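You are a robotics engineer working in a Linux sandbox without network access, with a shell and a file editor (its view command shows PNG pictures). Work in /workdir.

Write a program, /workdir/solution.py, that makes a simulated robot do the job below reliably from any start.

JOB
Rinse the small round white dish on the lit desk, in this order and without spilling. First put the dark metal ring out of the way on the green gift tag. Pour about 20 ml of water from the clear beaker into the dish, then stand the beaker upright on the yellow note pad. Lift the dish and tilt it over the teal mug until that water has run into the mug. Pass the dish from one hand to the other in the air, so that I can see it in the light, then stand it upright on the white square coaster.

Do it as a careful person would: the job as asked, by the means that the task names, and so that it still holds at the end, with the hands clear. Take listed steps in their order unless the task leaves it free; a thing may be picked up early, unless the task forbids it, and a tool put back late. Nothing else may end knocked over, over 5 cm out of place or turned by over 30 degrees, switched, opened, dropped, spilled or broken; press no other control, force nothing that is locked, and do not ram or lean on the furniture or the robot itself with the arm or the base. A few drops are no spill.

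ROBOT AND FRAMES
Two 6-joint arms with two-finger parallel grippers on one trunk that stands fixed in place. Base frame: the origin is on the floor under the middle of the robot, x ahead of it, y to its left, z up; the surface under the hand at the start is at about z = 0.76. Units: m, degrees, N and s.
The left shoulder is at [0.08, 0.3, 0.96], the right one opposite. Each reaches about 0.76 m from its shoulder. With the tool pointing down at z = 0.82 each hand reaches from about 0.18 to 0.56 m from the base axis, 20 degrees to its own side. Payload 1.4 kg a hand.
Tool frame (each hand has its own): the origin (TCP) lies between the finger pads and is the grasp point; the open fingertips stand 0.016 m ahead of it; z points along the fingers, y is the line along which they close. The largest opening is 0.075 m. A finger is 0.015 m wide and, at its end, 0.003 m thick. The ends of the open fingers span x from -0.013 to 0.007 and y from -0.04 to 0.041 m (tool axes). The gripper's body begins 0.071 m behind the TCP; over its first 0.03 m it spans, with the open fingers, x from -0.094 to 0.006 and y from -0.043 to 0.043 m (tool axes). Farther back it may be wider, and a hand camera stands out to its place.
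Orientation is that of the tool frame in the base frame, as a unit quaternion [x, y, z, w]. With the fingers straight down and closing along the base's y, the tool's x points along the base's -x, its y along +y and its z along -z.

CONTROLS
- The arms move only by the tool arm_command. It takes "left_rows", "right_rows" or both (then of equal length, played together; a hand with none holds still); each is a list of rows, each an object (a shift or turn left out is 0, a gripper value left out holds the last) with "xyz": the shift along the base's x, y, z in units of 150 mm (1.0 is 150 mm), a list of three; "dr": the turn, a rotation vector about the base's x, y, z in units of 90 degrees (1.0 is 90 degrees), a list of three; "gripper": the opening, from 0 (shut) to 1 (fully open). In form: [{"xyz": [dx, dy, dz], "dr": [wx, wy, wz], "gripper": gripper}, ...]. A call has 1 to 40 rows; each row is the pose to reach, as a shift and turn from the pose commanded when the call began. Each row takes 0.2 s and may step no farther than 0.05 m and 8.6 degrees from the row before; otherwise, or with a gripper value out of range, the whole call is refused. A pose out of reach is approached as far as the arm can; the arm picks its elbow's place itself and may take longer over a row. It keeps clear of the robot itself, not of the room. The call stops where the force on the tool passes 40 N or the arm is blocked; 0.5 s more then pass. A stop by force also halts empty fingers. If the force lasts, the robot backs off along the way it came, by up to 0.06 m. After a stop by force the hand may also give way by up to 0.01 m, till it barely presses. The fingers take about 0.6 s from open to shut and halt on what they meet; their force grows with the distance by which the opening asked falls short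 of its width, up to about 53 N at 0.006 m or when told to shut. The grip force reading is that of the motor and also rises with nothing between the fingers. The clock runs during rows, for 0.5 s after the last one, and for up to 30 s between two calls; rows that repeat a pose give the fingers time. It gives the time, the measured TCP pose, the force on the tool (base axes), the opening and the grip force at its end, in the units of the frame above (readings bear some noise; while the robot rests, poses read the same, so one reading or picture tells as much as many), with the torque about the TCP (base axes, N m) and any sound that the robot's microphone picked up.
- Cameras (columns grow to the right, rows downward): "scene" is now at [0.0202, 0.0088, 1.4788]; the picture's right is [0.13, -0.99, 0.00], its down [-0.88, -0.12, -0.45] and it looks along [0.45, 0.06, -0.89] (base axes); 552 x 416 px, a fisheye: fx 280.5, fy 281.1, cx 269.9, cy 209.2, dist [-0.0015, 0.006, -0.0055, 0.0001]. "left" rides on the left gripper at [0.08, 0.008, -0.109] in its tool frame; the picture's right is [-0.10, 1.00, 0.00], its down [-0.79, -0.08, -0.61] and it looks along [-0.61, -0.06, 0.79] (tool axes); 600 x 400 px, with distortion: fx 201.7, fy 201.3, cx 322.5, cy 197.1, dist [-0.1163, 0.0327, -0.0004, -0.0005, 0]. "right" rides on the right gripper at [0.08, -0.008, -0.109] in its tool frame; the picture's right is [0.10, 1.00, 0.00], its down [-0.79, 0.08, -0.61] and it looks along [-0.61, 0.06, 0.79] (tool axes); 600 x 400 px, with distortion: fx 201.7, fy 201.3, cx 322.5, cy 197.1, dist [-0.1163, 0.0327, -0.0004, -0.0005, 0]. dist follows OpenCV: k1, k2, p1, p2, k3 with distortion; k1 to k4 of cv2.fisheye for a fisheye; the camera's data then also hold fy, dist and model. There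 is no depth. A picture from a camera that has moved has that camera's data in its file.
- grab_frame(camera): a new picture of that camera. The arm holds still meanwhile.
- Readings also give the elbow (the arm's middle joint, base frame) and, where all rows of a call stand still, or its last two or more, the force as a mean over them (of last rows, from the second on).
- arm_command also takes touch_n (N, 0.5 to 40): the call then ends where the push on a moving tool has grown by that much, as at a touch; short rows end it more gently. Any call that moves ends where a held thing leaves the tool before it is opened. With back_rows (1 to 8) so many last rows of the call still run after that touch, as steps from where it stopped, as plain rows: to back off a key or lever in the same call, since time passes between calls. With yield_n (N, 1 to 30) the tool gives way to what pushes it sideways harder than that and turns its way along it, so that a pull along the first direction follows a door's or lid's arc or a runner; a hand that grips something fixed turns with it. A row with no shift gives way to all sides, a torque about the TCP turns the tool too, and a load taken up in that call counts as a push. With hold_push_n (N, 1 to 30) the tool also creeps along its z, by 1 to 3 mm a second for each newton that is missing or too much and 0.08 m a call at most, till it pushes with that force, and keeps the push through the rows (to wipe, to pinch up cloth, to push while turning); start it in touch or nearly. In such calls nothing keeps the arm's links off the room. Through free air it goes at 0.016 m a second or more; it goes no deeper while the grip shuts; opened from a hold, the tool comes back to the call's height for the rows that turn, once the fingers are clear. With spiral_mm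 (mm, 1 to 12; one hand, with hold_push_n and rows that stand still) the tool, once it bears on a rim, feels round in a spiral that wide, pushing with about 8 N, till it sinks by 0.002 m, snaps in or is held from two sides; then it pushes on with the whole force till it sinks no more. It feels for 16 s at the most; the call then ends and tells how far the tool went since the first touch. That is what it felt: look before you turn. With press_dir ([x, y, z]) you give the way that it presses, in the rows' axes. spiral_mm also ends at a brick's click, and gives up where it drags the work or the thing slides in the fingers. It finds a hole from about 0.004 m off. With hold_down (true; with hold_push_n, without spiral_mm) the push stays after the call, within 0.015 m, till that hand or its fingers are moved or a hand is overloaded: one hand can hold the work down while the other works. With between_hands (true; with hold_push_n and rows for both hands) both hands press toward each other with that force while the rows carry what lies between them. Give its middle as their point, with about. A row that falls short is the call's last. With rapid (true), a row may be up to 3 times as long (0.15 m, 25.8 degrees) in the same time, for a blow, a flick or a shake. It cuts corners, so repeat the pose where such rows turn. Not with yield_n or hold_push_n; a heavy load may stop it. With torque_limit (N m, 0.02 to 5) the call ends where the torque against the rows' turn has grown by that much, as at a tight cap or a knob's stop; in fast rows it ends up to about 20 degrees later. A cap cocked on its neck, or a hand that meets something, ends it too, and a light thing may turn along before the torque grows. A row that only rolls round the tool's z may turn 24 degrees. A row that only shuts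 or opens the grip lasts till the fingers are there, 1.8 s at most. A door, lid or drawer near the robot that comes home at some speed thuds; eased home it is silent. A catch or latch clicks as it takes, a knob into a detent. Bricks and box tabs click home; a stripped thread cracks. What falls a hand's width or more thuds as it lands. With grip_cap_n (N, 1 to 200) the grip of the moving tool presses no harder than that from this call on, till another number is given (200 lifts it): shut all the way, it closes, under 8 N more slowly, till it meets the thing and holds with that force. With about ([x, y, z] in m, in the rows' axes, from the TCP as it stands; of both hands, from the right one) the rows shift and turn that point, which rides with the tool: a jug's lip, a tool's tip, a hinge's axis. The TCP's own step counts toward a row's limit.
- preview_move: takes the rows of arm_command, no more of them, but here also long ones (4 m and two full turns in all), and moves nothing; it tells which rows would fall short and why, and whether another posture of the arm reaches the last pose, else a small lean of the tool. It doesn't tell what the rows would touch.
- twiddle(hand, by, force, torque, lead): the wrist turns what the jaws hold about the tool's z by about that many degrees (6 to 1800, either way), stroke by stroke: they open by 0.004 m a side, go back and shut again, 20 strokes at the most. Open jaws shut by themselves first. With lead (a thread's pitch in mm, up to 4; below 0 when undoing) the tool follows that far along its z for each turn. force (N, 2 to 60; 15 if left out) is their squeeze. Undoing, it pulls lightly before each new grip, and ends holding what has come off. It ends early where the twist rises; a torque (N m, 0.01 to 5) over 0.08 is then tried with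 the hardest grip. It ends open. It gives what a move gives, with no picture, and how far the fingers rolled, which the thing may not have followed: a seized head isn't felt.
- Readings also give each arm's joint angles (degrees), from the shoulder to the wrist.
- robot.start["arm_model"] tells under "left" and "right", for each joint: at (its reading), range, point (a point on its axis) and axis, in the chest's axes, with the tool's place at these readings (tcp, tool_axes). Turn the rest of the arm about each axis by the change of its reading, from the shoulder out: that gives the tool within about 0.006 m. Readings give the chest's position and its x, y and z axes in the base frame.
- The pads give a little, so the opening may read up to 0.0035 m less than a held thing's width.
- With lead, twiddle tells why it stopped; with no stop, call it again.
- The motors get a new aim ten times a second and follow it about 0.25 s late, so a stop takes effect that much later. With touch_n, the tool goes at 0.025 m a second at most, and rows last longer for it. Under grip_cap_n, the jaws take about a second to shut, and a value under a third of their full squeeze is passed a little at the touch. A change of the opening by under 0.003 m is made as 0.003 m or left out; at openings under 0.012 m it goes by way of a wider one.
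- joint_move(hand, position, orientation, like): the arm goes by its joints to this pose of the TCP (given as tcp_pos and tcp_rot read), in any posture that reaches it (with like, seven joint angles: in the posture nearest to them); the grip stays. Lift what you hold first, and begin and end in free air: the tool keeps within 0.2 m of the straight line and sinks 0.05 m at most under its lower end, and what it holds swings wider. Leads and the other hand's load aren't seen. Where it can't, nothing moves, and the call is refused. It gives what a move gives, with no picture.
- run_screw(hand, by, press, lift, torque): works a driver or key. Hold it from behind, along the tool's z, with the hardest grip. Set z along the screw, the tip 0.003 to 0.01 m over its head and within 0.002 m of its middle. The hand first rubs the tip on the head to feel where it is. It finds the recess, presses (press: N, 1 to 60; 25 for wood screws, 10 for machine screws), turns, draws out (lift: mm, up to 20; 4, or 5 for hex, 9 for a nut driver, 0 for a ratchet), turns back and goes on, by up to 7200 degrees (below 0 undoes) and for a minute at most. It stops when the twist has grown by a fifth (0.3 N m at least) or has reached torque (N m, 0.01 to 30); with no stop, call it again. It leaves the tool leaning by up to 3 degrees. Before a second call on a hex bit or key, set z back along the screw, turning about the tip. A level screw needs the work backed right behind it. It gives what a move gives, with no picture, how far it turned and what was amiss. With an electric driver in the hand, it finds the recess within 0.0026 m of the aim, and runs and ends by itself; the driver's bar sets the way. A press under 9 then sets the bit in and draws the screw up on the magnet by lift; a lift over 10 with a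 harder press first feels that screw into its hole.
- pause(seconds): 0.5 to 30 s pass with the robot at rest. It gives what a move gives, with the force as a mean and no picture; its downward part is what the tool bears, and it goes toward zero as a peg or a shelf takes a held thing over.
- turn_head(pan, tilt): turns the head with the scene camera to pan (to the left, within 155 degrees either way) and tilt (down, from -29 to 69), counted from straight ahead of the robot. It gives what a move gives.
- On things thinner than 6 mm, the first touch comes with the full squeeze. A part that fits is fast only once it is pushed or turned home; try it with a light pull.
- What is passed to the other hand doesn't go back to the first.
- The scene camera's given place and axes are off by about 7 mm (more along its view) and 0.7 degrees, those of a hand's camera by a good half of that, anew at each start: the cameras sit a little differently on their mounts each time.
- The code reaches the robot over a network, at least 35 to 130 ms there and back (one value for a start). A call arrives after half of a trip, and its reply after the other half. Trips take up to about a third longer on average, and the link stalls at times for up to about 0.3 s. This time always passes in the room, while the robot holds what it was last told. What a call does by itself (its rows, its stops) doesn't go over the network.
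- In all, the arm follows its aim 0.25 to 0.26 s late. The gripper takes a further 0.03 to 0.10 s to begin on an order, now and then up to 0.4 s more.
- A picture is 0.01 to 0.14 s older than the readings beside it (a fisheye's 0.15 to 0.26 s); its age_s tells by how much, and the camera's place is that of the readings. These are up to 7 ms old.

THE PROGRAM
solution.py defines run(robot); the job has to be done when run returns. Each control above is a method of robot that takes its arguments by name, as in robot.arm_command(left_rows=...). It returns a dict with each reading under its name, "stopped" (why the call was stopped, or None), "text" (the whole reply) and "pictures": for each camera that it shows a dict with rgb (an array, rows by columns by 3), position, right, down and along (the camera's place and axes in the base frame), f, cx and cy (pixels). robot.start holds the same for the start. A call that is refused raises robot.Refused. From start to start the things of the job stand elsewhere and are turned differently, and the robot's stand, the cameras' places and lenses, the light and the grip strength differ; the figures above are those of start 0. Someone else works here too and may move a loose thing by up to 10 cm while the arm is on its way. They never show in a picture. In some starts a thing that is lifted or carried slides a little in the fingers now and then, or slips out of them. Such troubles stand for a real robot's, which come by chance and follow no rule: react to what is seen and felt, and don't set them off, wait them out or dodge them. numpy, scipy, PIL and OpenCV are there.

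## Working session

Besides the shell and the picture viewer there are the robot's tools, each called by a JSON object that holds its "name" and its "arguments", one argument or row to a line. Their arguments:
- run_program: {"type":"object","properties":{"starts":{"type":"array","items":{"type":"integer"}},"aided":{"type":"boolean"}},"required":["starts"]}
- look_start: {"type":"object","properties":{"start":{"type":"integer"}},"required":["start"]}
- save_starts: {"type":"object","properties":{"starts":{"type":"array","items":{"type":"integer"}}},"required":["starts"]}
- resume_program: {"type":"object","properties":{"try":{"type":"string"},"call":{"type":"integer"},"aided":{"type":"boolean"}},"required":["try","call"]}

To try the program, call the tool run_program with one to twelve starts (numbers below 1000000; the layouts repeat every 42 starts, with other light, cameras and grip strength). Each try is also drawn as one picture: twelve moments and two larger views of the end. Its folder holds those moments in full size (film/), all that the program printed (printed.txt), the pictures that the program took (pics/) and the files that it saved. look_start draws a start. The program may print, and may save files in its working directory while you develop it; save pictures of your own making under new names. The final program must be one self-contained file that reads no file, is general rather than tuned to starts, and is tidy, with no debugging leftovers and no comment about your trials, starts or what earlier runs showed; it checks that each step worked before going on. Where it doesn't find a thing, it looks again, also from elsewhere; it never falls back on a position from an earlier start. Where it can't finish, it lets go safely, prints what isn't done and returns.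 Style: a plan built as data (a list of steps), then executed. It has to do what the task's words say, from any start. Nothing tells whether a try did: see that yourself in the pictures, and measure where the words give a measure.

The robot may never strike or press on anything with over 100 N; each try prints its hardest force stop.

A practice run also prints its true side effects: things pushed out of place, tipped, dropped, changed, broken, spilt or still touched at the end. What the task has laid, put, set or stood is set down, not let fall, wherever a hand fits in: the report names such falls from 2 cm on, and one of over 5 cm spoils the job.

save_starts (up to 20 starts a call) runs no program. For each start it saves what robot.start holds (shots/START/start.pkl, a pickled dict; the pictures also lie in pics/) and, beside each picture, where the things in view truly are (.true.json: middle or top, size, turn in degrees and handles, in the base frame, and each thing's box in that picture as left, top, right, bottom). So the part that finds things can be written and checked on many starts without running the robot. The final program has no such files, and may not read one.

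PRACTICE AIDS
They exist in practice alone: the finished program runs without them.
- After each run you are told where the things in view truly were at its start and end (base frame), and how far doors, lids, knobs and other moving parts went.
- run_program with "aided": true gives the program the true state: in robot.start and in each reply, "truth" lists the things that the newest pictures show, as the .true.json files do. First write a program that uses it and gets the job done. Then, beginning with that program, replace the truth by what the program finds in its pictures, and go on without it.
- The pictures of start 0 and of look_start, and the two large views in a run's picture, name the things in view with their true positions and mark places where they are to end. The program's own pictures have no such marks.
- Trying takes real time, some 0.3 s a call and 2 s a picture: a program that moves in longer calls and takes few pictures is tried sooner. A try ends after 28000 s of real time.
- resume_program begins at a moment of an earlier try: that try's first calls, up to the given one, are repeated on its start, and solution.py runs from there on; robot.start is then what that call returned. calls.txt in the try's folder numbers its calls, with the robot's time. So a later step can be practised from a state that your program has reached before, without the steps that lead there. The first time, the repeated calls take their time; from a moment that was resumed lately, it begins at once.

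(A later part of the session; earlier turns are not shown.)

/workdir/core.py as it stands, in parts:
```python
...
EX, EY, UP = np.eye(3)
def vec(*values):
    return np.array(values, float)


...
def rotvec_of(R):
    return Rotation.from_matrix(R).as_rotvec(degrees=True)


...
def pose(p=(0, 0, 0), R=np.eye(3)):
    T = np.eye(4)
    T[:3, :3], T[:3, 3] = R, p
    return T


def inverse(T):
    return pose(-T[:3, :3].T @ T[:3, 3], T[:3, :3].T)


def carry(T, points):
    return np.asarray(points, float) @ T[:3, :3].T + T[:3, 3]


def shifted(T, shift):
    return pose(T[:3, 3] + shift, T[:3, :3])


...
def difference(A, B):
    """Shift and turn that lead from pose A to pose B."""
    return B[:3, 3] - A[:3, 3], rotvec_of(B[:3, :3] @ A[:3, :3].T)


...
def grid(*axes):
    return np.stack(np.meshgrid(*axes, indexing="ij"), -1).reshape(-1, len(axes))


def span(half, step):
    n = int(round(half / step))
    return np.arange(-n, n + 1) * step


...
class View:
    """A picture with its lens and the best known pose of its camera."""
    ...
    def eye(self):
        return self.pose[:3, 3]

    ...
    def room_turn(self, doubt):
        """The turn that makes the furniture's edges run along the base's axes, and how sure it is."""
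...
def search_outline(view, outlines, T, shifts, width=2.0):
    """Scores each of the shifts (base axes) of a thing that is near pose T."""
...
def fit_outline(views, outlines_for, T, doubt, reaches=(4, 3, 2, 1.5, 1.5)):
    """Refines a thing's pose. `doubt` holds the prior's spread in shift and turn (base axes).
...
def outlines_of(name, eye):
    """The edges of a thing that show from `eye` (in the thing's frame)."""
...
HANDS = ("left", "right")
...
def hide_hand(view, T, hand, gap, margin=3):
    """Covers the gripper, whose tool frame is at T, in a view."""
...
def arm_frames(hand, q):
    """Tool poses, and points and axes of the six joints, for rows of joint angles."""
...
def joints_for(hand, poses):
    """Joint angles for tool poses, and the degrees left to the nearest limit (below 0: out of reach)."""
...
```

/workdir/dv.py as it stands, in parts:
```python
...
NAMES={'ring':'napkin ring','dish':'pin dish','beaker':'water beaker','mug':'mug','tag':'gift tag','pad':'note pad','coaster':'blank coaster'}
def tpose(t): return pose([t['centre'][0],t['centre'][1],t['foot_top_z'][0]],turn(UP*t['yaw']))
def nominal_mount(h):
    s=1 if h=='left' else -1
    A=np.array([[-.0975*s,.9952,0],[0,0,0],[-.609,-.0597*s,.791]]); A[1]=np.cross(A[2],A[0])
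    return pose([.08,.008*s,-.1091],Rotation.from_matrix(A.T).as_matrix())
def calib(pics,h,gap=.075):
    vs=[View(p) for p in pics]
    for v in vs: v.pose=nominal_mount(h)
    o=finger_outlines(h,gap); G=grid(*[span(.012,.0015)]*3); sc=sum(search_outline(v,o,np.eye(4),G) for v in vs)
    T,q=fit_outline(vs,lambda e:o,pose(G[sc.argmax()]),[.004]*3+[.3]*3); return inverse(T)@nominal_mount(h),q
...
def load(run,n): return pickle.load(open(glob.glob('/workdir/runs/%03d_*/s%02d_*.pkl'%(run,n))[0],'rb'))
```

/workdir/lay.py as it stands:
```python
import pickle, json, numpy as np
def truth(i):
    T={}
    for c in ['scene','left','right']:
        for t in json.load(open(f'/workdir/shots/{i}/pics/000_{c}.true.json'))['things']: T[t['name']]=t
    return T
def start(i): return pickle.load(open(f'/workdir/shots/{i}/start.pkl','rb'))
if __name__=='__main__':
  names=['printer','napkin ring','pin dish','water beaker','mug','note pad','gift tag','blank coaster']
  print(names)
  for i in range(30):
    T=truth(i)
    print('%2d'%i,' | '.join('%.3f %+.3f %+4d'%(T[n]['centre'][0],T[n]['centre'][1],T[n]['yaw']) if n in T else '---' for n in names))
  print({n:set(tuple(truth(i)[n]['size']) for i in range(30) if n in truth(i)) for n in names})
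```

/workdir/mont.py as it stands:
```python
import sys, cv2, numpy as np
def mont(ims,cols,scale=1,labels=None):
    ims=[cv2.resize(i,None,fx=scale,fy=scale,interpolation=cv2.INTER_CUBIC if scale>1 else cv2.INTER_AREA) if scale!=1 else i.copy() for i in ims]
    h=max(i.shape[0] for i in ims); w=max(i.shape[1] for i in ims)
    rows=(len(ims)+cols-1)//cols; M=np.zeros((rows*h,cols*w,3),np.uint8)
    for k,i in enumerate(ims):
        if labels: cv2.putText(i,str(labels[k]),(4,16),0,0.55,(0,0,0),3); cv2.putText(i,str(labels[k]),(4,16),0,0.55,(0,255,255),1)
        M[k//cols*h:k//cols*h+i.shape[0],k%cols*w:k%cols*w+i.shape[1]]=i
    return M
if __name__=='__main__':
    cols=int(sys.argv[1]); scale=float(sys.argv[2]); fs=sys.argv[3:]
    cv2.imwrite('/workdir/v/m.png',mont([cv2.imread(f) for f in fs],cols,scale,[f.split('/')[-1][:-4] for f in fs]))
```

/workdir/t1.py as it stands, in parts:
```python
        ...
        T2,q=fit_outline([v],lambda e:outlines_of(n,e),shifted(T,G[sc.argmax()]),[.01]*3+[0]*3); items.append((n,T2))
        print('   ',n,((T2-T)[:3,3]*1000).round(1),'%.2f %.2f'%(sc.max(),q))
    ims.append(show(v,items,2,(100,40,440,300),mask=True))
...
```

{"name": "run_program", "arguments": {
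  "starts": [4,8,13],
  "aided": true
}}

```text
start 4: the program ran to its end; ended at 199 s after 94 calls; force stops 0; side effects: none; picture: runs/005_start4/film.png
truly, at the start (base frame, m): napkin ring middle [0.47, 0.03, 0.773], turned -90.0 degrees; gift tag middle [0.687, 0.092, 0.761], turned 17.0 degrees; water beaker middle [0.47, 0.17, 0.815], turned -90.0 degrees; pin dish middle [0.47, 0.03, 0.773], turned -90.0 degrees; note pad middle [0.588, 0.129, 0.766], turned 81.0 degrees; mug middle [0.456, -0.156, 0.807], turned -85.0 degrees; blank coaster middle [0.665, -0.042, 0.762], turned -171.0 degrees; bookplate middle [0.55, -0.4, 0.761], turned -94.0 degrees; copy paper stack middle [0.587, 0.36, 0.776], turned -90.0 degrees; stapler head middle [0.518, -0.54, 0.808], turned to -0.0 degrees (shut 0.0, open 12.0); desk light switch middle [0.638, -0.158, 0.866], slid to 0.012 (shut 0.0, open 0.012); stapler middle [0.52, -0.54, 0.78], turned -90.0 degrees; desk top drawer middle [0.597, 0.223, 0.663], slid to 0.0 (shut 0.0, open 0.368); printer test page button middle [0.68, 0.465, 0.912], slid to -0.0 (shut 0.0, open 0.002); printer power button middle [0.68, 0.495, 0.912], slid to -0.0 (shut 0.0, open 0.002); printer middle [0.661, 0.36, 0.834], turned -90.0 degrees
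truly, at the end (base frame, m): napkin ring middle [0.47, 0.03, 0.773], turned -90.0 degrees; gift tag middle [0.687, 0.092, 0.761], turned 17.0 degrees; water beaker middle [0.47, 0.17, 0.815], turned -90.0 degrees; pin dish middle [0.47, 0.03, 0.773], turned -90.0 degrees; note pad middle [0.588, 0.129, 0.766], turned 81.0 degrees; mug middle [0.456, -0.156, 0.807], turned -85.0 degrees; blank coaster middle [0.665, -0.042, 0.762], turned -171.0 degrees; stapler head middle [0.518, -0.54, 0.808], turned to -0.0 degrees (shut 0.0, open 12.0); bookplate middle [0.55, -0.4, 0.761], turned -94.0 degrees; copy paper stack middle [0.587, 0.36, 0.776], turned -90.0 degrees; stapler middle [0.52, -0.54, 0.78], turned -90.0 degrees; hole punch lever middle [0.537, -0.67, 0.883], turned to -0.0 degrees (shut 0.0, open 32.0); printer test page button middle [0.68, 0.465, 0.912], slid to -0.0 (shut 0.0, open 0.002); printer power button middle [0.68, 0.495, 0.912], slid to -0.0 (shut 0.0, open 0.002)
truly, parts that move: stapler head turns from 0 (shut) to 12 (open) degrees: -0 at the start, -0 to -0 on the way, -0 at the end; desk light switch slides from 0 (shut) to 12 (open) mm: 12 at the start, 12 to 12 on the way, 12 at the end; desk top drawer slides from 0 (shut) to 368 (open) mm: 0 at the start, 0 to 0 on the way, 0 at the end; printer test page button slides from 0 (shut) to 2 (open) mm: -0 at the start, -0 to -0 on the way, -0 at the end; printer power button slides from 0 (shut) to 2 (open) mm: -0 at the start, -0 to -0 on the way, -0 at the end; hole punch lever turns from 0 (shut) to 32 (open) degrees: -0 at the start, -0 to -0 on the way, -0 at the end; hole punch ram slides from 0 (shut) to 16 (open) mm: -0 at the start, -0 to -0 on the way, -0 at the end; desk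 middle drawer slides from 0 (shut) to 368 (open) mm: 0 at the start, 0 to 0 on the way, 0 at the end

start 8: the program ran to its end; ended at 197 s after 94 calls; force stops 0; side effects: none; picture: runs/005_start8/film.png
truly, at the start (base frame, m): napkin ring middle [0.42, -0.02, 0.773], turned -90.0 degrees; gift tag middle [0.624, 0.044, 0.761], turned 66.0 degrees; water beaker middle [0.42, 0.12, 0.815], turned -90.0 degrees; pin dish middle [0.42, -0.02, 0.773], turned -90.0 degrees; note pad middle [0.515, 0.115, 0.766], turned -90.0 degrees; mug middle [0.427, -0.179, 0.807], turned -130.0 degrees; blank coaster middle [0.614, -0.087, 0.762], turned -101.0 degrees; copy paper stack middle [0.537, 0.31, 0.776], turned -90.0 degrees; desk light switch middle [0.588, -0.208, 0.866], slid to 0.012 (shut 0.0, open 0.012); bookplate middle [0.5, -0.45, 0.761], turned -94.0 degrees; printer test page button middle [0.63, 0.415, 0.912], slid to -0.0 (shut 0.0, open 0.002); printer power button middle [0.63, 0.445, 0.912], slid to -0.0 (shut 0.0, open 0.002); desk top drawer middle [0.547, 0.173, 0.663], slid to 0.0 (shut 0.0, open 0.368); printer middle [0.611, 0.31, 0.834], turned -90.0 degrees; stapler head middle [0.468, -0.59, 0.808], turned to -0.0 degrees (shut 0.0, open 12.0); stapler middle [0.47, -0.59, 0.78], turned -90.0 degrees
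truly, at the end (base frame, m): napkin ring middle [0.42, -0.02, 0.773], turned -90.0 degrees; gift tag middle [0.624, 0.044, 0.761], turned 66.0 degrees; water beaker middle [0.42, 0.12, 0.815], turned -90.0 degrees; pin dish middle [0.42, -0.02, 0.773], turned -90.0 degrees; note pad middle [0.515, 0.115, 0.766], turned -90.0 degrees; mug middle [0.427, -0.179, 0.807], turned -130.0 degrees; blank coaster middle [0.614, -0.087, 0.762], turned -101.0 degrees; bookplate middle [0.5, -0.45, 0.761], turned -94.0 degrees; copy paper stack middle [0.537, 0.31, 0.776], turned -90.0 degrees; stapler head middle [0.468, -0.59, 0.808], turned to -0.0 degrees (shut 0.0, open 12.0); desk light switch middle [0.588, -0.208, 0.866], slid to 0.012 (shut 0.0, open 0.012); printer test page button middle [0.63, 0.415, 0.912], slid to -0.0 (shut 0.0, open 0.002); stapler middle [0.47, -0.59, 0.78], turned -90.0 degrees; printer power button middle [0.63, 0.445, 0.912], slid to -0.0 (shut 0.0, open 0.002); hole punch lever middle [0.487, -0.72, 0.883], turned to -0.0 degrees (shut 0.0, open 32.0)
truly, parts that move: desk light switch slides from 0 (shut) to 12 (open) mm: 12 at the start, 12 to 12 on the way, 12 at the end; printer test page button slides from 0 (shut) to 2 (open) mm: -0 at the start, -0 to -0 on the way, -0 at the end; printer power button slides from 0 (shut) to 2 (open) mm: -0 at the start, -0 to -0 on the way, -0 at the end; desk top drawer slides from 0 (shut) to 368 (open) mm: 0 at the start, 0 to 0 on the way, 0 at the end; stapler head turns from 0 (shut) to 12 (open) degrees: -0 at the start, -0 to -0 on the way, -0 at the end; hole punch lever turns from 0 (shut) to 32 (open) degrees: -0 at the start, -0 to -0 on the way, -0 at the end; desk middle drawer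 slides from 0 (shut) to 368 (open) mm: 0 at the start, 0 to 0 on the way, 0 at the end; printer toner lid turns from 0 (shut) to 80 (open) degrees: -0 at the start, -0 to -0 on the way, -0 at the end

start 13: the program ran to its end; ended at 193 s after 95 calls; force stops 0; side effects: none; picture: runs/005_start13/film.png
truly, at the start (base frame, m): napkin ring middle [0.42, 0.03, 0.773], turned -90.0 degrees; gift tag middle [0.673, 0.07, 0.761], turned -71.0 degrees; water beaker middle [0.42, 0.17, 0.815], turned -90.0 degrees; pin dish middle [0.42, 0.03, 0.773], turned -90.0 degrees; note pad middle [0.515, 0.165, 0.766], turned -90.0 degrees; mug middle [0.473, -0.153, 0.807], turned 177.0 degrees; blank coaster middle [0.624, -0.059, 0.762], turned 179.0 degrees; bookplate middle [0.5, -0.4, 0.761], turned -94.0 degrees; copy paper stack middle [0.537, 0.36, 0.776], turned -90.0 degrees; desk light switch middle [0.588, -0.158, 0.866], slid to 0.012 (shut 0.0, open 0.012); stapler head middle [0.468, -0.54, 0.808], turned to -0.0 degrees (shut 0.0, open 12.0); stapler middle [0.47, -0.54, 0.78], turned -90.0 degrees; desk top drawer middle [0.547, 0.223, 0.663], slid to 0.0 (shut 0.0, open 0.368); printer test page button middle [0.63, 0.465, 0.912], slid to -0.0 (shut 0.0, open 0.002); printer power button middle [0.63, 0.495, 0.912], slid to -0.0 (shut 0.0, open 0.002); printer middle [0.611, 0.36, 0.834], turned -90.0 degrees
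truly, at the end (base frame, m): napkin ring middle [0.42, 0.03, 0.773], turned -90.0 degrees; gift tag middle [0.673, 0.07, 0.761], turned -71.0 degrees; water beaker middle [0.42, 0.17, 0.815], turned -90.0 degrees; pin dish middle [0.42, 0.03, 0.773], turned -90.0 degrees; note pad middle [0.515, 0.165, 0.766], turned -90.0 degrees; mug middle [0.473, -0.153, 0.807], turned 177.0 degrees; blank coaster middle [0.624, -0.059, 0.762], turned 179.0 degrees; stapler head middle [0.468, -0.54, 0.808], turned to -0.0 degrees (shut 0.0, open 12.0); bookplate middle [0.5, -0.4, 0.761], turned -94.0 degrees; copy paper stack middle [0.537, 0.36, 0.776], turned -90.0 degrees; stapler middle [0.47, -0.54, 0.78], turned -90.0 degrees; printer test page button middle [0.63, 0.465, 0.912], slid to -0.0 (shut 0.0, open 0.002); hole punch lever middle [0.487, -0.67, 0.883], turned to -0.0 degrees (shut 0.0, open 32.0); desk light switch middle [0.588, -0.158, 0.866], slid to 0.012 (shut 0.0, open 0.012); hole punch ram middle [0.51, -0.67, 0.797], slid to -0.0 (shut 0.0, open 0.016); desk top drawer middle [0.547, 0.223, 0.663], slid to 0.0 (shut 0.0, open 0.368)
truly, parts that move: desk light switch slides from 0 (shut) to 12 (open) mm: 12 at the start, 12 to 12 on the way, 12 at the end; stapler head turns from 0 (shut) to 12 (open) degrees: -0 at the start, -0 to -0 on the way, -0 at the end; desk top drawer slides from 0 (shut) to 368 (open) mm: 0 at the start, 0 to 0 on the way, 0 at the end; printer test page button slides from 0 (shut) to 2 (open) mm: -0 at the start, -0 to -0 on the way, -0 at the end; printer power button slides from 0 (shut) to 2 (open) mm: -0 at the start, -0 to -0 on the way, -0 at the end; hole punch lever turns from 0 (shut) to 32 (open) degrees: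 -0 at the start, -0 to -0 on the way, -0 at the end; desk middle drawer slides from 0 (shut) to 368 (open) mm: 0 at the start, 0 to 0 on the way, 0 at the end; hole punch ram slides from 0 (shut) to 16 (open) mm: -0 at the start, -0 to -0 on the way, -0 at the end
```

```bash
cd /workdir; head -14 runs/005_start4/log.txt; cat > t3.py <<'E'
from dv import *
out=[]
for run in sorted(glob.glob('runs/005_*')):
  for h in HANDS:
    ds=[pickle.load(open(f,'rb')) for f in sorted(glob.glob(run+'/s*_%s_*.pkl'%h))]
    M,q=calib([d['pic'] for d in ds[:8]],h); print(run,h,'mount',(M[:3,3]-nominal_mount(h)[:3,3])*1000,rotvec_of(M[:3,:3]@nominal_mount(h)[:3,:3].T),q)
    for d in ds:
        v=View(d['pic']); read=v.pose@inverse(nominal_mount(h)); v.pose=read@M; hide_hand(v,read,h,.075)
        R,C=v.room_turn(4); v.pose[:3,:3]=R@v.pose[:3,:3]
        n='dish'; T=tpose(d['truth'][NAMES[n]]); G=grid(*[span(.024,.003)]*3); sc=search_outline(v,outlines_of(n,carry(inverse(T),v.eye)),T,G,3)
        T2,q=fit_outline([v],lambda e:outlines_of(n,e),shifted(T,G[sc.argmax()]),[.02]*3+[0]*3); v.pose[:3,3]-=(T2-T)[:3,3]
        true=v.pose@inverse(M); qr=joints_for(h,read)[0][0]; qt=joints_for(h,true)[0][0]
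        out.append(dict(run=run,h=h,read=read,true=true,q=qr,qt=qt,fit=q,sd=np.sqrt(np.linalg.eigvalsh(C)).max(),eye=v.eye.copy(),cmd=d['read']['cmd'],M=M,dish=T[:3,3]))
        if run.endswith('4'): print(qr.round(0),'dq',(qt-qr).round(1),'dp',((true-read)[:3,3]*1000).round(1),'rot',rotvec_of(R).round(1),'%.2f %.2f'%(q,out[-1]['sd']))
pickle.dump(out,open('cal.pkl','wb'))
E
python3 t3.py | cut -c1-170
```

```text
left err [ 0.1 -0.1  0.3] [-0.1  0.4  0.1] None []
right err [-0.2  0.9  1.5] [-0.   0.4 -0.3] None []
left err [0.8 1.  3.4] [-0.5  0.   0.3] None []
left err [-0.3 -0.  -4.6] [ 0.6  0.2 -0.3] None []
left err [ 0.5  0.7 -2.8] [ 0.5  0.5 -0.2] None []
left err [0.4 0.7 3.3] [-0.6 -0.3  0.1] None []
left err [-1.1 -1.2 -7.2] [ 1.   0.6 -0.4] None []
left err [-0.1  0.3 -2.3] [0.1 0.4 0.2] None []
left err [-1.2 -2.3 -3.2] [ 0.5  0.4 -0.8] None []
left err [-0.3 -0.7  2.4] [-0.3 -0.6  0.3] None []
left err [-0.3  0.7 -3.4] [ 0.1  0.6 -0.1] None []
left err [-0.9 -0.9  2.6] [ 0.1 -0.6 -0.7] None []
left err [-0.   1.7 -5.6] [0.2 0.7 0.3] None []
left err [1.  3.5 3.7] [-0.4 -0.3  0.5] None []
runs/005_start13 left mount [0.7599 1.1403 0.108 ] [-0.4398 -0.0958 -0.1018] 0.6920780220417061
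runs/005_start13 right mount [ 4.7112 -0.9748 -6.2695] [ 0.0896 -0.1328  0.1764] 0.7252075503570865
runs/005_start4 left mount [ 3.0833  1.3099 -1.0396] [-0.1045  0.0052 -0.6128] 0.7234953292692551
[  40.   39.   62.   70.   88. -102.] dq [-1.1  2.6 -3.5  4.2  0.2  0.5] dp [ 1.6 11.4 -5.7] rot [2.2 2.5 1.6] 1.00 0.24
[ 26.  23. 101.  28.  66. -37.] dq [-0.6  2.5 -2.5  3.5 -0.3  0.2] dp [-0.8  4.8 -8.6] rot [1.3 3.3 0.7] 1.00 0.22
[ 35.   5. 138.   2. 105. 109.] dq [-1.7  1.9 -1.2  1.8 -0.6 -0.6] dp [  3.7   8.9 -10.1] rot [1.3 2.3 0.8] 1.00 0.22
[ 31.  41.  72.  43. 107. -16.] dq [-0.9  2.  -2.8  3.5 -0.4  0.4] dp [-0.6  7.8 -5.5] rot [0.9 2.6 1.1] 1.00 0.20
[23. 37. 79. 32. 84. 79.] dq [-0.5  1.5 -1.8  3.1 -0.   0.3] dp [-1.7  5.6 -8.1] rot [0.9 2.7 0.8] 1.00 0.32
[ 58.  36.  88.  50. 103. -26.] dq [-1.9  1.7 -0.9  2.   0.3 -0.7] dp [ 7.8 14.7 -6.4] rot [2.7 1.3 1.2] 1.00 0.22
[ 47.  12. 118.   8. 119.  28.] dq [-1.6  1.8 -0.5  0.5 -1.2 -1.2] dp [  5.    8.4 -11.9] rot [1.6 1.9 0. ] 1.00 0.15
[ 40.  26. 105.  41.  86. -86.] dq [-1.1  1.8 -2.1  3.3  0.4 -0. ] dp [ 1.  10.1 -3.9] rot [2.3 2.1 1.1] 1.00 0.27
[ 40.  24. 108.  26.  98. -70.] dq [-1.4  1.9 -1.9  3.1 -0.4 -0.2] dp [ 1.7 10.6 -7.8] rot [1.8 2.6 1.1] 1.00 0.23
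[ 26.  43.  57.  72.  92. 103.] dq [-0.5  2.4 -3.7  4.   0.4  0.6] dp [-0.4  6.  -3.9] rot [1.4 2.3 1.1] 1.00 0.28
[ 39.  26. 116.  -8. 102.   9.] dq [-1.7  1.6 -1.6  2.8 -1.4 -0.5] dp [  3.4  10.5 -10.6] rot [1.2 2.7 0.4] 1.00 0.17
[ 43.  39.  74.  43.  94. -81.] dq [-1.3  2.  -2.6  4.  -0.2 -0.1] dp [ 2.5 12.9 -8.3] rot [2.2 2.6 1.1] 1.00 0.27
[  41.    9.  119.   20.   80. -105.] dq [-1.3  1.9 -1.7  3.5 -0.2 -0.3] dp [  1.7  10.2 -10.9] rot [2.4 2.8 0.9] 1.00 0.26
[25. 31. 84. 59. 88. 68.] dq [-0.7  2.1 -2.8  3.3  0.2  0.3] dp [ 1.   5.2 -2.5] rot [1.2 2.3 1. ] 1.00 0.27
[ 31.  16. 116.  13.  65. -30.] dq [-1.3  2.3 -1.9  2.8 -0.4  0.1] dp [  2.2   8.2 -10. ] rot [1.3 3.  1.1] 1.00 0.20
[ 49.  22. 125.   4. 104. -65.] dq [-2.1  1.8 -1.7  2.7 -0.9 -0.8] dp [ 5.8 11.9 -8.9] rot [2.  2.4 1. ] 1.00 0.19
[ 52.  12. 135. -10. 119. -63.] dq [-2.3  2.1 -1.1  1.4 -1.7 -1.2] dp [  8.2   9.4 -12.1] rot [2.  2.3 0.4] 1.00 0.22
[  38.   11.  127.   30.   87. -106.] dq [-1.4  2.1 -2.   3.1  0.1 -0.3] dp [ 1.1  9.4 -5.7] rot [2.1 2.5 1.1] 1.00 0.20
[ 47.  45.  59.  70.  87. -23.] dq [-1.5  2.3 -2.8  3.6  0.2 -0.1] dp [ 4.6 12.7 -4.2] rot [2.3 2.  1.4] 1.00 0.18
[ 35.  46.  59.  50.  86. -95.] dq [-0.7  2.5 -3.9  4.9 -0.1  0.2] dp [-1.5  8.8 -8.8] rot [1.9 3.  0.8] 0.98 0.32
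[ 56.  25.  98.  35. 110. -50.] dq [-1.8  1.6 -1.   2.3 -0.5 -0.8] dp [ 5.9 13.4 -8.9] rot [2.5 2.  0.9] 1.00 0.21
[ 51.  35.  94.  42.  95. -61.] dq [-1.3  1.5 -1.3  2.8  0.5 -0.2] dp [ 2.7 13.1 -4.8] rot [2.6 1.6 1.1] 1.00 0.21
runs/005_start4 right mount [-2.7628  1.9173  3.2894] [-0.1208  0.5358  0.0889] 0.7985436025291982
[ 48.  24. 115.  18.  97. -74.] dq [-1.2  1.6 -1.6  2.1  0.4 -0.9] dp [ 5.6 -8.3 -5.4] rot [-2.1  1.  -0.5] 0.95 0.28
[ 54.  37.  76.  37. 103.  22.] dq [-1.1  1.4 -0.9  1.7  0.5 -1. ] dp [  6.8 -11.4  -9.1] rot [-2.5  0.7 -0.5] 1.00 0.17
[ 41.  31. 106.  -7.  93.   3.] dq [-0.6  0.9 -0.8  2.   0.  -0.7] dp [ 1.5 -7.3 -8.4] rot [-1.8  1.3 -0.3] 0.92 0.18
[ 42.  44.  62.  47. 108.  31.] dq [-0.5  0.9 -0.6  1.5  0.9 -0.1] dp [ 1.3 -8.9 -5.8] rot [-1.8  0.8 -0.8] 1.00 0.31
[39. 49. 62. 39. 96. 11.] dq [-0.2  1.  -1.3  2.3  0.9 -0.3] dp [-0.8 -7.3 -5. ] rot [-2.1  1.  -0.4] 0.93 0.23
[ 41.  50.  62.  50.  85. -91.] dq [-0.6  1.6 -2.1  2.8  0.9 -0.2] dp [ 2.  -9.7 -5.6] rot [-2.2  1.1 -0.7] 1.00 0.23
[ 35.  26.  97.  22. 107. 112.] dq [-0.3  1.2 -1.1  2.   0.2 -0.5] dp [-0.5 -4.  -8.3] rot [-1.6  1.6  0. ] 1.00 0.28
[ 51.  19. 121.  -3. 106. -74.] dq [-1.2  1.2 -0.9  1.7 -0.2 -1. ] dp [ 5.1 -8.1 -7.7] rot [-2.1  1.1 -0.4] 1.00 0.19
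[25. 46. 55. 66. 86. 74.] dq [ 0.   2.6 -4.5  4.1  1.   0.1] dp [-0.2 -3.  -3. ] rot [-1.8  1.6 -0.3] 1.00 0.22
[ 48.  31. 105.  -4. 110. -73.] dq [-1.   1.1 -0.7  1.7 -0.1 -0.7] dp [ 3.9 -8.5 -9.1] rot [-2.   1.3 -0.4] 1.00 0.23
[ 45.  20. 121.  -3.  93. -86.] dq [-0.9  1.1 -1.   2.2 -0.2 -1.1] dp [ 2.6 -6.8 -8. ] rot [-2.1  1.3  0.1] 1.00 0.22
[ 44.  31.  96.  35.  94. -77.] dq [-0.6  1.3 -1.6  2.4  0.7 -0.6] dp [ 2.  -6.9 -3.1] rot [-2.1  1.  -0.2] 1.00 0.20
[ 43.  11. 119.   9. 114.  24.] dq [-0.5  2.  -0.8  0.3  0.4 -0.8] dp [ 3.8 -3.4 -9.5] rot [-1.8  0.8 -0.2] 0.98 0.25
[ 43.  24. 116. -15.  81.  17.] dq [-1.   1.3 -1.1  2.4 -0.2 -0.8] dp [  4.1  -7.9 -10.4] rot [-2.   1.5 -0.4] 0.96 0.16
[ 58.  33. 100.   9. 135.  43.] dq [-1.5  1.1 -0.2 -0.1 -0.1 -2. ] dp [  8.8 -10.8  -8.2] rot [-2.3  0.6 -0.3] 0.96 0.25
[ 41.  26. 112.  -1.  82. -98.] dq [-0.4  1.1 -1.1  2.4  0.6 -0.5] dp [ 1.4 -6.3 -8.9] rot [-2.1  1.3 -0.5] 1.00 0.24
[ 48.  33. 103. -10. 102. -50.] dq [-1.1  0.8 -0.7  2.4 -0.6 -1. ] dp [ 3.8 -9.5 -8.9] rot [-2.2  1.5 -0. ] 0.94 0.25
[ 40.  51.  56.  54.  86. -12.] dq [-0.6  1.9 -2.9  3.4  0.4 -0.7] dp [ 1.2 -8.  -3.8] rot [-1.9  1.4 -0. ] 1.00 0.29
[38. 59. 32. 70. 98. 24.] dq [-0.2  3.  -5.   4.2  0.8 -0.2] dp [-0.8 -6.1 -4.8] rot [-2.   1.2 -0.3] 1.00 0.22
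[ 37.  56.  52.  49. 105.  27.] dq [-0.1  1.2 -1.7  2.6  1.3  0.6] dp [-2.  -6.6 -4.1] rot [-2.   1.  -1.1] 0.94 0.47
[ 43.  10. 141. -18.  87. -93.] dq [-1.4  1.5 -1.3  2.2 -0.4 -1.1] dp [ 5.2 -7.4 -8.9] rot [-1.9  1.4 -0.3] 0.98 0.25
[  45.   11.  143.  -34.   76. -106.] dq [-1.4  1.2 -0.9  2.5 -0.4 -1.2] dp [  6.1  -7.3 -11.4] rot [-2.3  1.2 -0.4] 1.00 0.19
runs/005_start8 left mount [ 2.3761 -2.998   3.328 ] [-0.5249 -0.3164 -0.2268] 0.7573605932370581
runs/005_start8 right mount [ 0.8741 -2.0438 -1.0996] [-0.419   0.2375  0.0163] 0.7935339417120423
```

```bash
cd /workdir; cat > t4.py <<'E'
from dv import *
D=pickle.load(open('cal.pkl','rb'))
def design(h,q):
    T,P,A=[a[0] for a in arm_frames(h,q)]; tcp=T[:3,3]
    masses=[(P[2],.6,1),((P[2]+P[3])/2,.3,2),(P[3],.45,2),(P[4],.5,3),(carry(T,[-.044,0,-.1]),.7,5),(carry(T,[.08,0,-.12]),.06,5)]
    tau=np.array([sum(np.cross(m-P[j],-9.81*w*UP)@A[j] for m,w,k in masses if k>=j) for j in range(6)])
    Mo=sum(np.cross(m-P[0],-9.81*w*UP) for m,w,k in masses)
    col=lambda a,p:np.r_[np.radians(np.cross(a,tcp-p)),a]
    J=np.array([col(A[j],P[j]) for j in range(6)]).T
    B=np.array([col(a,P[0]) for a in np.eye(3)]).T
    return dict(off=J,comp=J*tau,sign=J*np.tanh(tau/np.array([1,1,1,.1,.1,.03])),baser=B[:,:2],baset=np.eye(6)[:,:3],flex=(B@Mo)[:,None],
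      toolr=np.vstack([np.zeros((3,3)),T[:3,:3]]),toolt=np.vstack([T[:3,:3],np.zeros((3,3))]),gain=J*(q-vec(40,30,100,20,90,0))/57),tau
PR=dict(off=1,comp=np.array([.01,.2,.3,1,1,2]),sign=.5,baser=1,baset=.004,flex=.2,toolr=.3,toolt=.001,gain=.7)
N=np.r_[[.001]*3,[.25]*3]
groups={}
for d in D:
    if d['fit']>.85: groups.setdefault((d['run'][-2:],d['h']),[]).append(d)
for keys in (['off'],['off','comp'],['off','baser'],['off','baser','baset'],['off','comp','baser','baset'],['off','comp','flex','baset'],['off','comp','baser','baset','toolr','toolt'],['off','comp','sign','baser','baset','toolr','toolt'],['off','comp','sign','gain','baser','baset','toolr','toolt']):
    R=[];X=[]
    for g,ds in groups.items():
        A=[np.hstack([design(d['h'],d['q'])[0][k]*PR[k] for k in keys])/N[:,None] for d in ds]; y=[np.concatenate(difference(d['read'],d['true']))/N for d in ds]
        for i in range(len(ds)):
            a=np.vstack(A[:i]+A[i+1:]); b=np.concatenate(y[:i]+y[i+1:]); x=np.linalg.solve(a.T@a+np.eye(a.shape[1]),a.T@b); R.append((y[i]-A[i]@x)*N)
        pr=np.concatenate([np.ones(design('left',ds[0]['q'])[0][k].shape[1])*PR[k]*(1000 if k in('baset','toolt') else 1) for k in keys]); X.append(x*pr)
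    R=np.array(R); print(keys,'rms',(R.std(0)*[1e3,1e3,1e3,1,1,1]).round(2))
    if keys in(['off','baser','baset'],['off','comp','sign','baser','baset','toolr','toolt']):
        for g,x in zip(groups,X): print('  ',g,' '.join('%5.2f'%v for v in x))
print(design('left',D[0]['q'])[1])
E
python3 t4.py
```

```text
['off'] rms [2.07 2.16 1.77 0.3  0.3  0.31]
['off', 'comp'] rms [2.02 2.07 1.47 0.34 0.31 0.32]
['off', 'baser'] rms [2.   1.97 1.52 0.27 0.31 0.25]
['off', 'baser', 'baset'] rms [1.77 1.33 1.09 0.19 0.25 0.22]
   ('13', 'left') -0.55  0.18  0.37  0.43 -0.98 -1.57  0.23 -0.89  0.74 -0.43 -3.07
   ('13', 'right') -0.31 -0.29  0.11 -0.16 -0.12 -6.77 -0.43 -0.55 -2.17  7.12 -0.39
   ('t4', 'left') -0.27  0.02  0.43  3.02 -0.68  1.08  0.48 -0.82 12.13  0.27 -3.90
   ('t4', 'right') -0.03  0.49  0.33  2.11 -0.02  0.44 -0.28 -1.08  8.20 -0.38 -2.66
   ('t8', 'left')  0.34  0.02  0.55  1.45  1.77 -3.52 -0.14 -0.77  5.88 -4.95 -3.07
   ('t8', 'right') -0.06  0.18  0.52 -1.33 -0.75 -0.94 -0.41 -0.92 -3.60 -0.91  0.64
['off', 'comp', 'baser', 'baset'] rms [1.69 1.29 0.98 0.19 0.25 0.22]
['off', 'comp', 'flex', 'baset'] rms [1.72 1.4  1.43 0.25 0.26 0.3 ]
['off', 'comp', 'baser', 'baset', 'toolr', 'toolt'] rms [1.65 1.26 0.89 0.15 0.19 0.22]
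['off', 'comp', 'sign', 'baser', 'baset', 'toolr', 'toolt'] rms [1.63 1.27 0.9  0.16 0.19 0.21]
   ('13', 'left') -0.53  0.42  0.20  0.02 -0.98 -1.43  0.00  0.02  0.04  0.28  0.86 -0.88  0.00  0.10  0.05  0.33 -0.06  0.30 -0.08 -1.41  0.64 -0.48 -2.83  0.12 -0.07  0.10 -0.18  0.38  0.78
   ('13', 'right') -0.38 -0.62  0.32 -0.40 -0.09 -6.27  0.00  0.07 -0.02  0.48 -0.20 -0.12  0.00 -0.16  0.08 -0.10  0.14  0.07 -0.29 -0.80 -1.48  9.19 -1.22 -0.20 -0.08 -0.50  1.66 -0.89 -1.16
   ('t4', 'left') -0.24 -0.11 -0.01  2.41 -0.62  1.01  0.00  0.05  0.14  0.33  0.67  0.10  0.00 -0.03 -0.00  0.63  0.06  0.16  0.13 -1.44 12.60 -0.33 -4.90  0.24 -0.09 -0.11  0.23  0.29  1.11
   ('t4', 'right') -0.05 -0.23 -0.17  1.62 -0.03  0.41  0.00  0.05  0.21  0.29 -0.47  0.21  0.00 -0.06 -0.04  0.40  0.13  0.11 -0.19 -1.28  9.23  1.27 -3.55 -0.02 -0.11  0.06  0.62 -0.29  0.74
   ('t8', 'left')  0.46 -0.14  0.15  1.22  1.90 -3.12  0.00  0.07  0.09  0.29  0.57 -0.16  0.00 -0.03  0.03  0.24  0.06  0.28 -0.41 -1.36  6.58 -5.45 -4.53  0.38 -0.07  0.24  0.59  0.64 -0.15
   ('t8', 'right') -0.09 -0.75  0.79 -0.95 -0.65 -0.83  0.00  0.11 -0.00  0.25 -0.36 -0.10  0.00 -0.19  0.18 -0.25  0.26  0.11 -0.31 -1.28 -2.35  1.48 -1.06 -0.21 -0.20 -0.05  0.23 -0.34  0.08
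['off', 'comp', 'sign', 'gain', 'baser', 'baset', 'toolr', 'toolt'] rms [1.18 1.04 0.87 0.17 0.18 0.22]
[ 0.     10.5705  4.7625  0.1761  0.0057 -0.0005]
```

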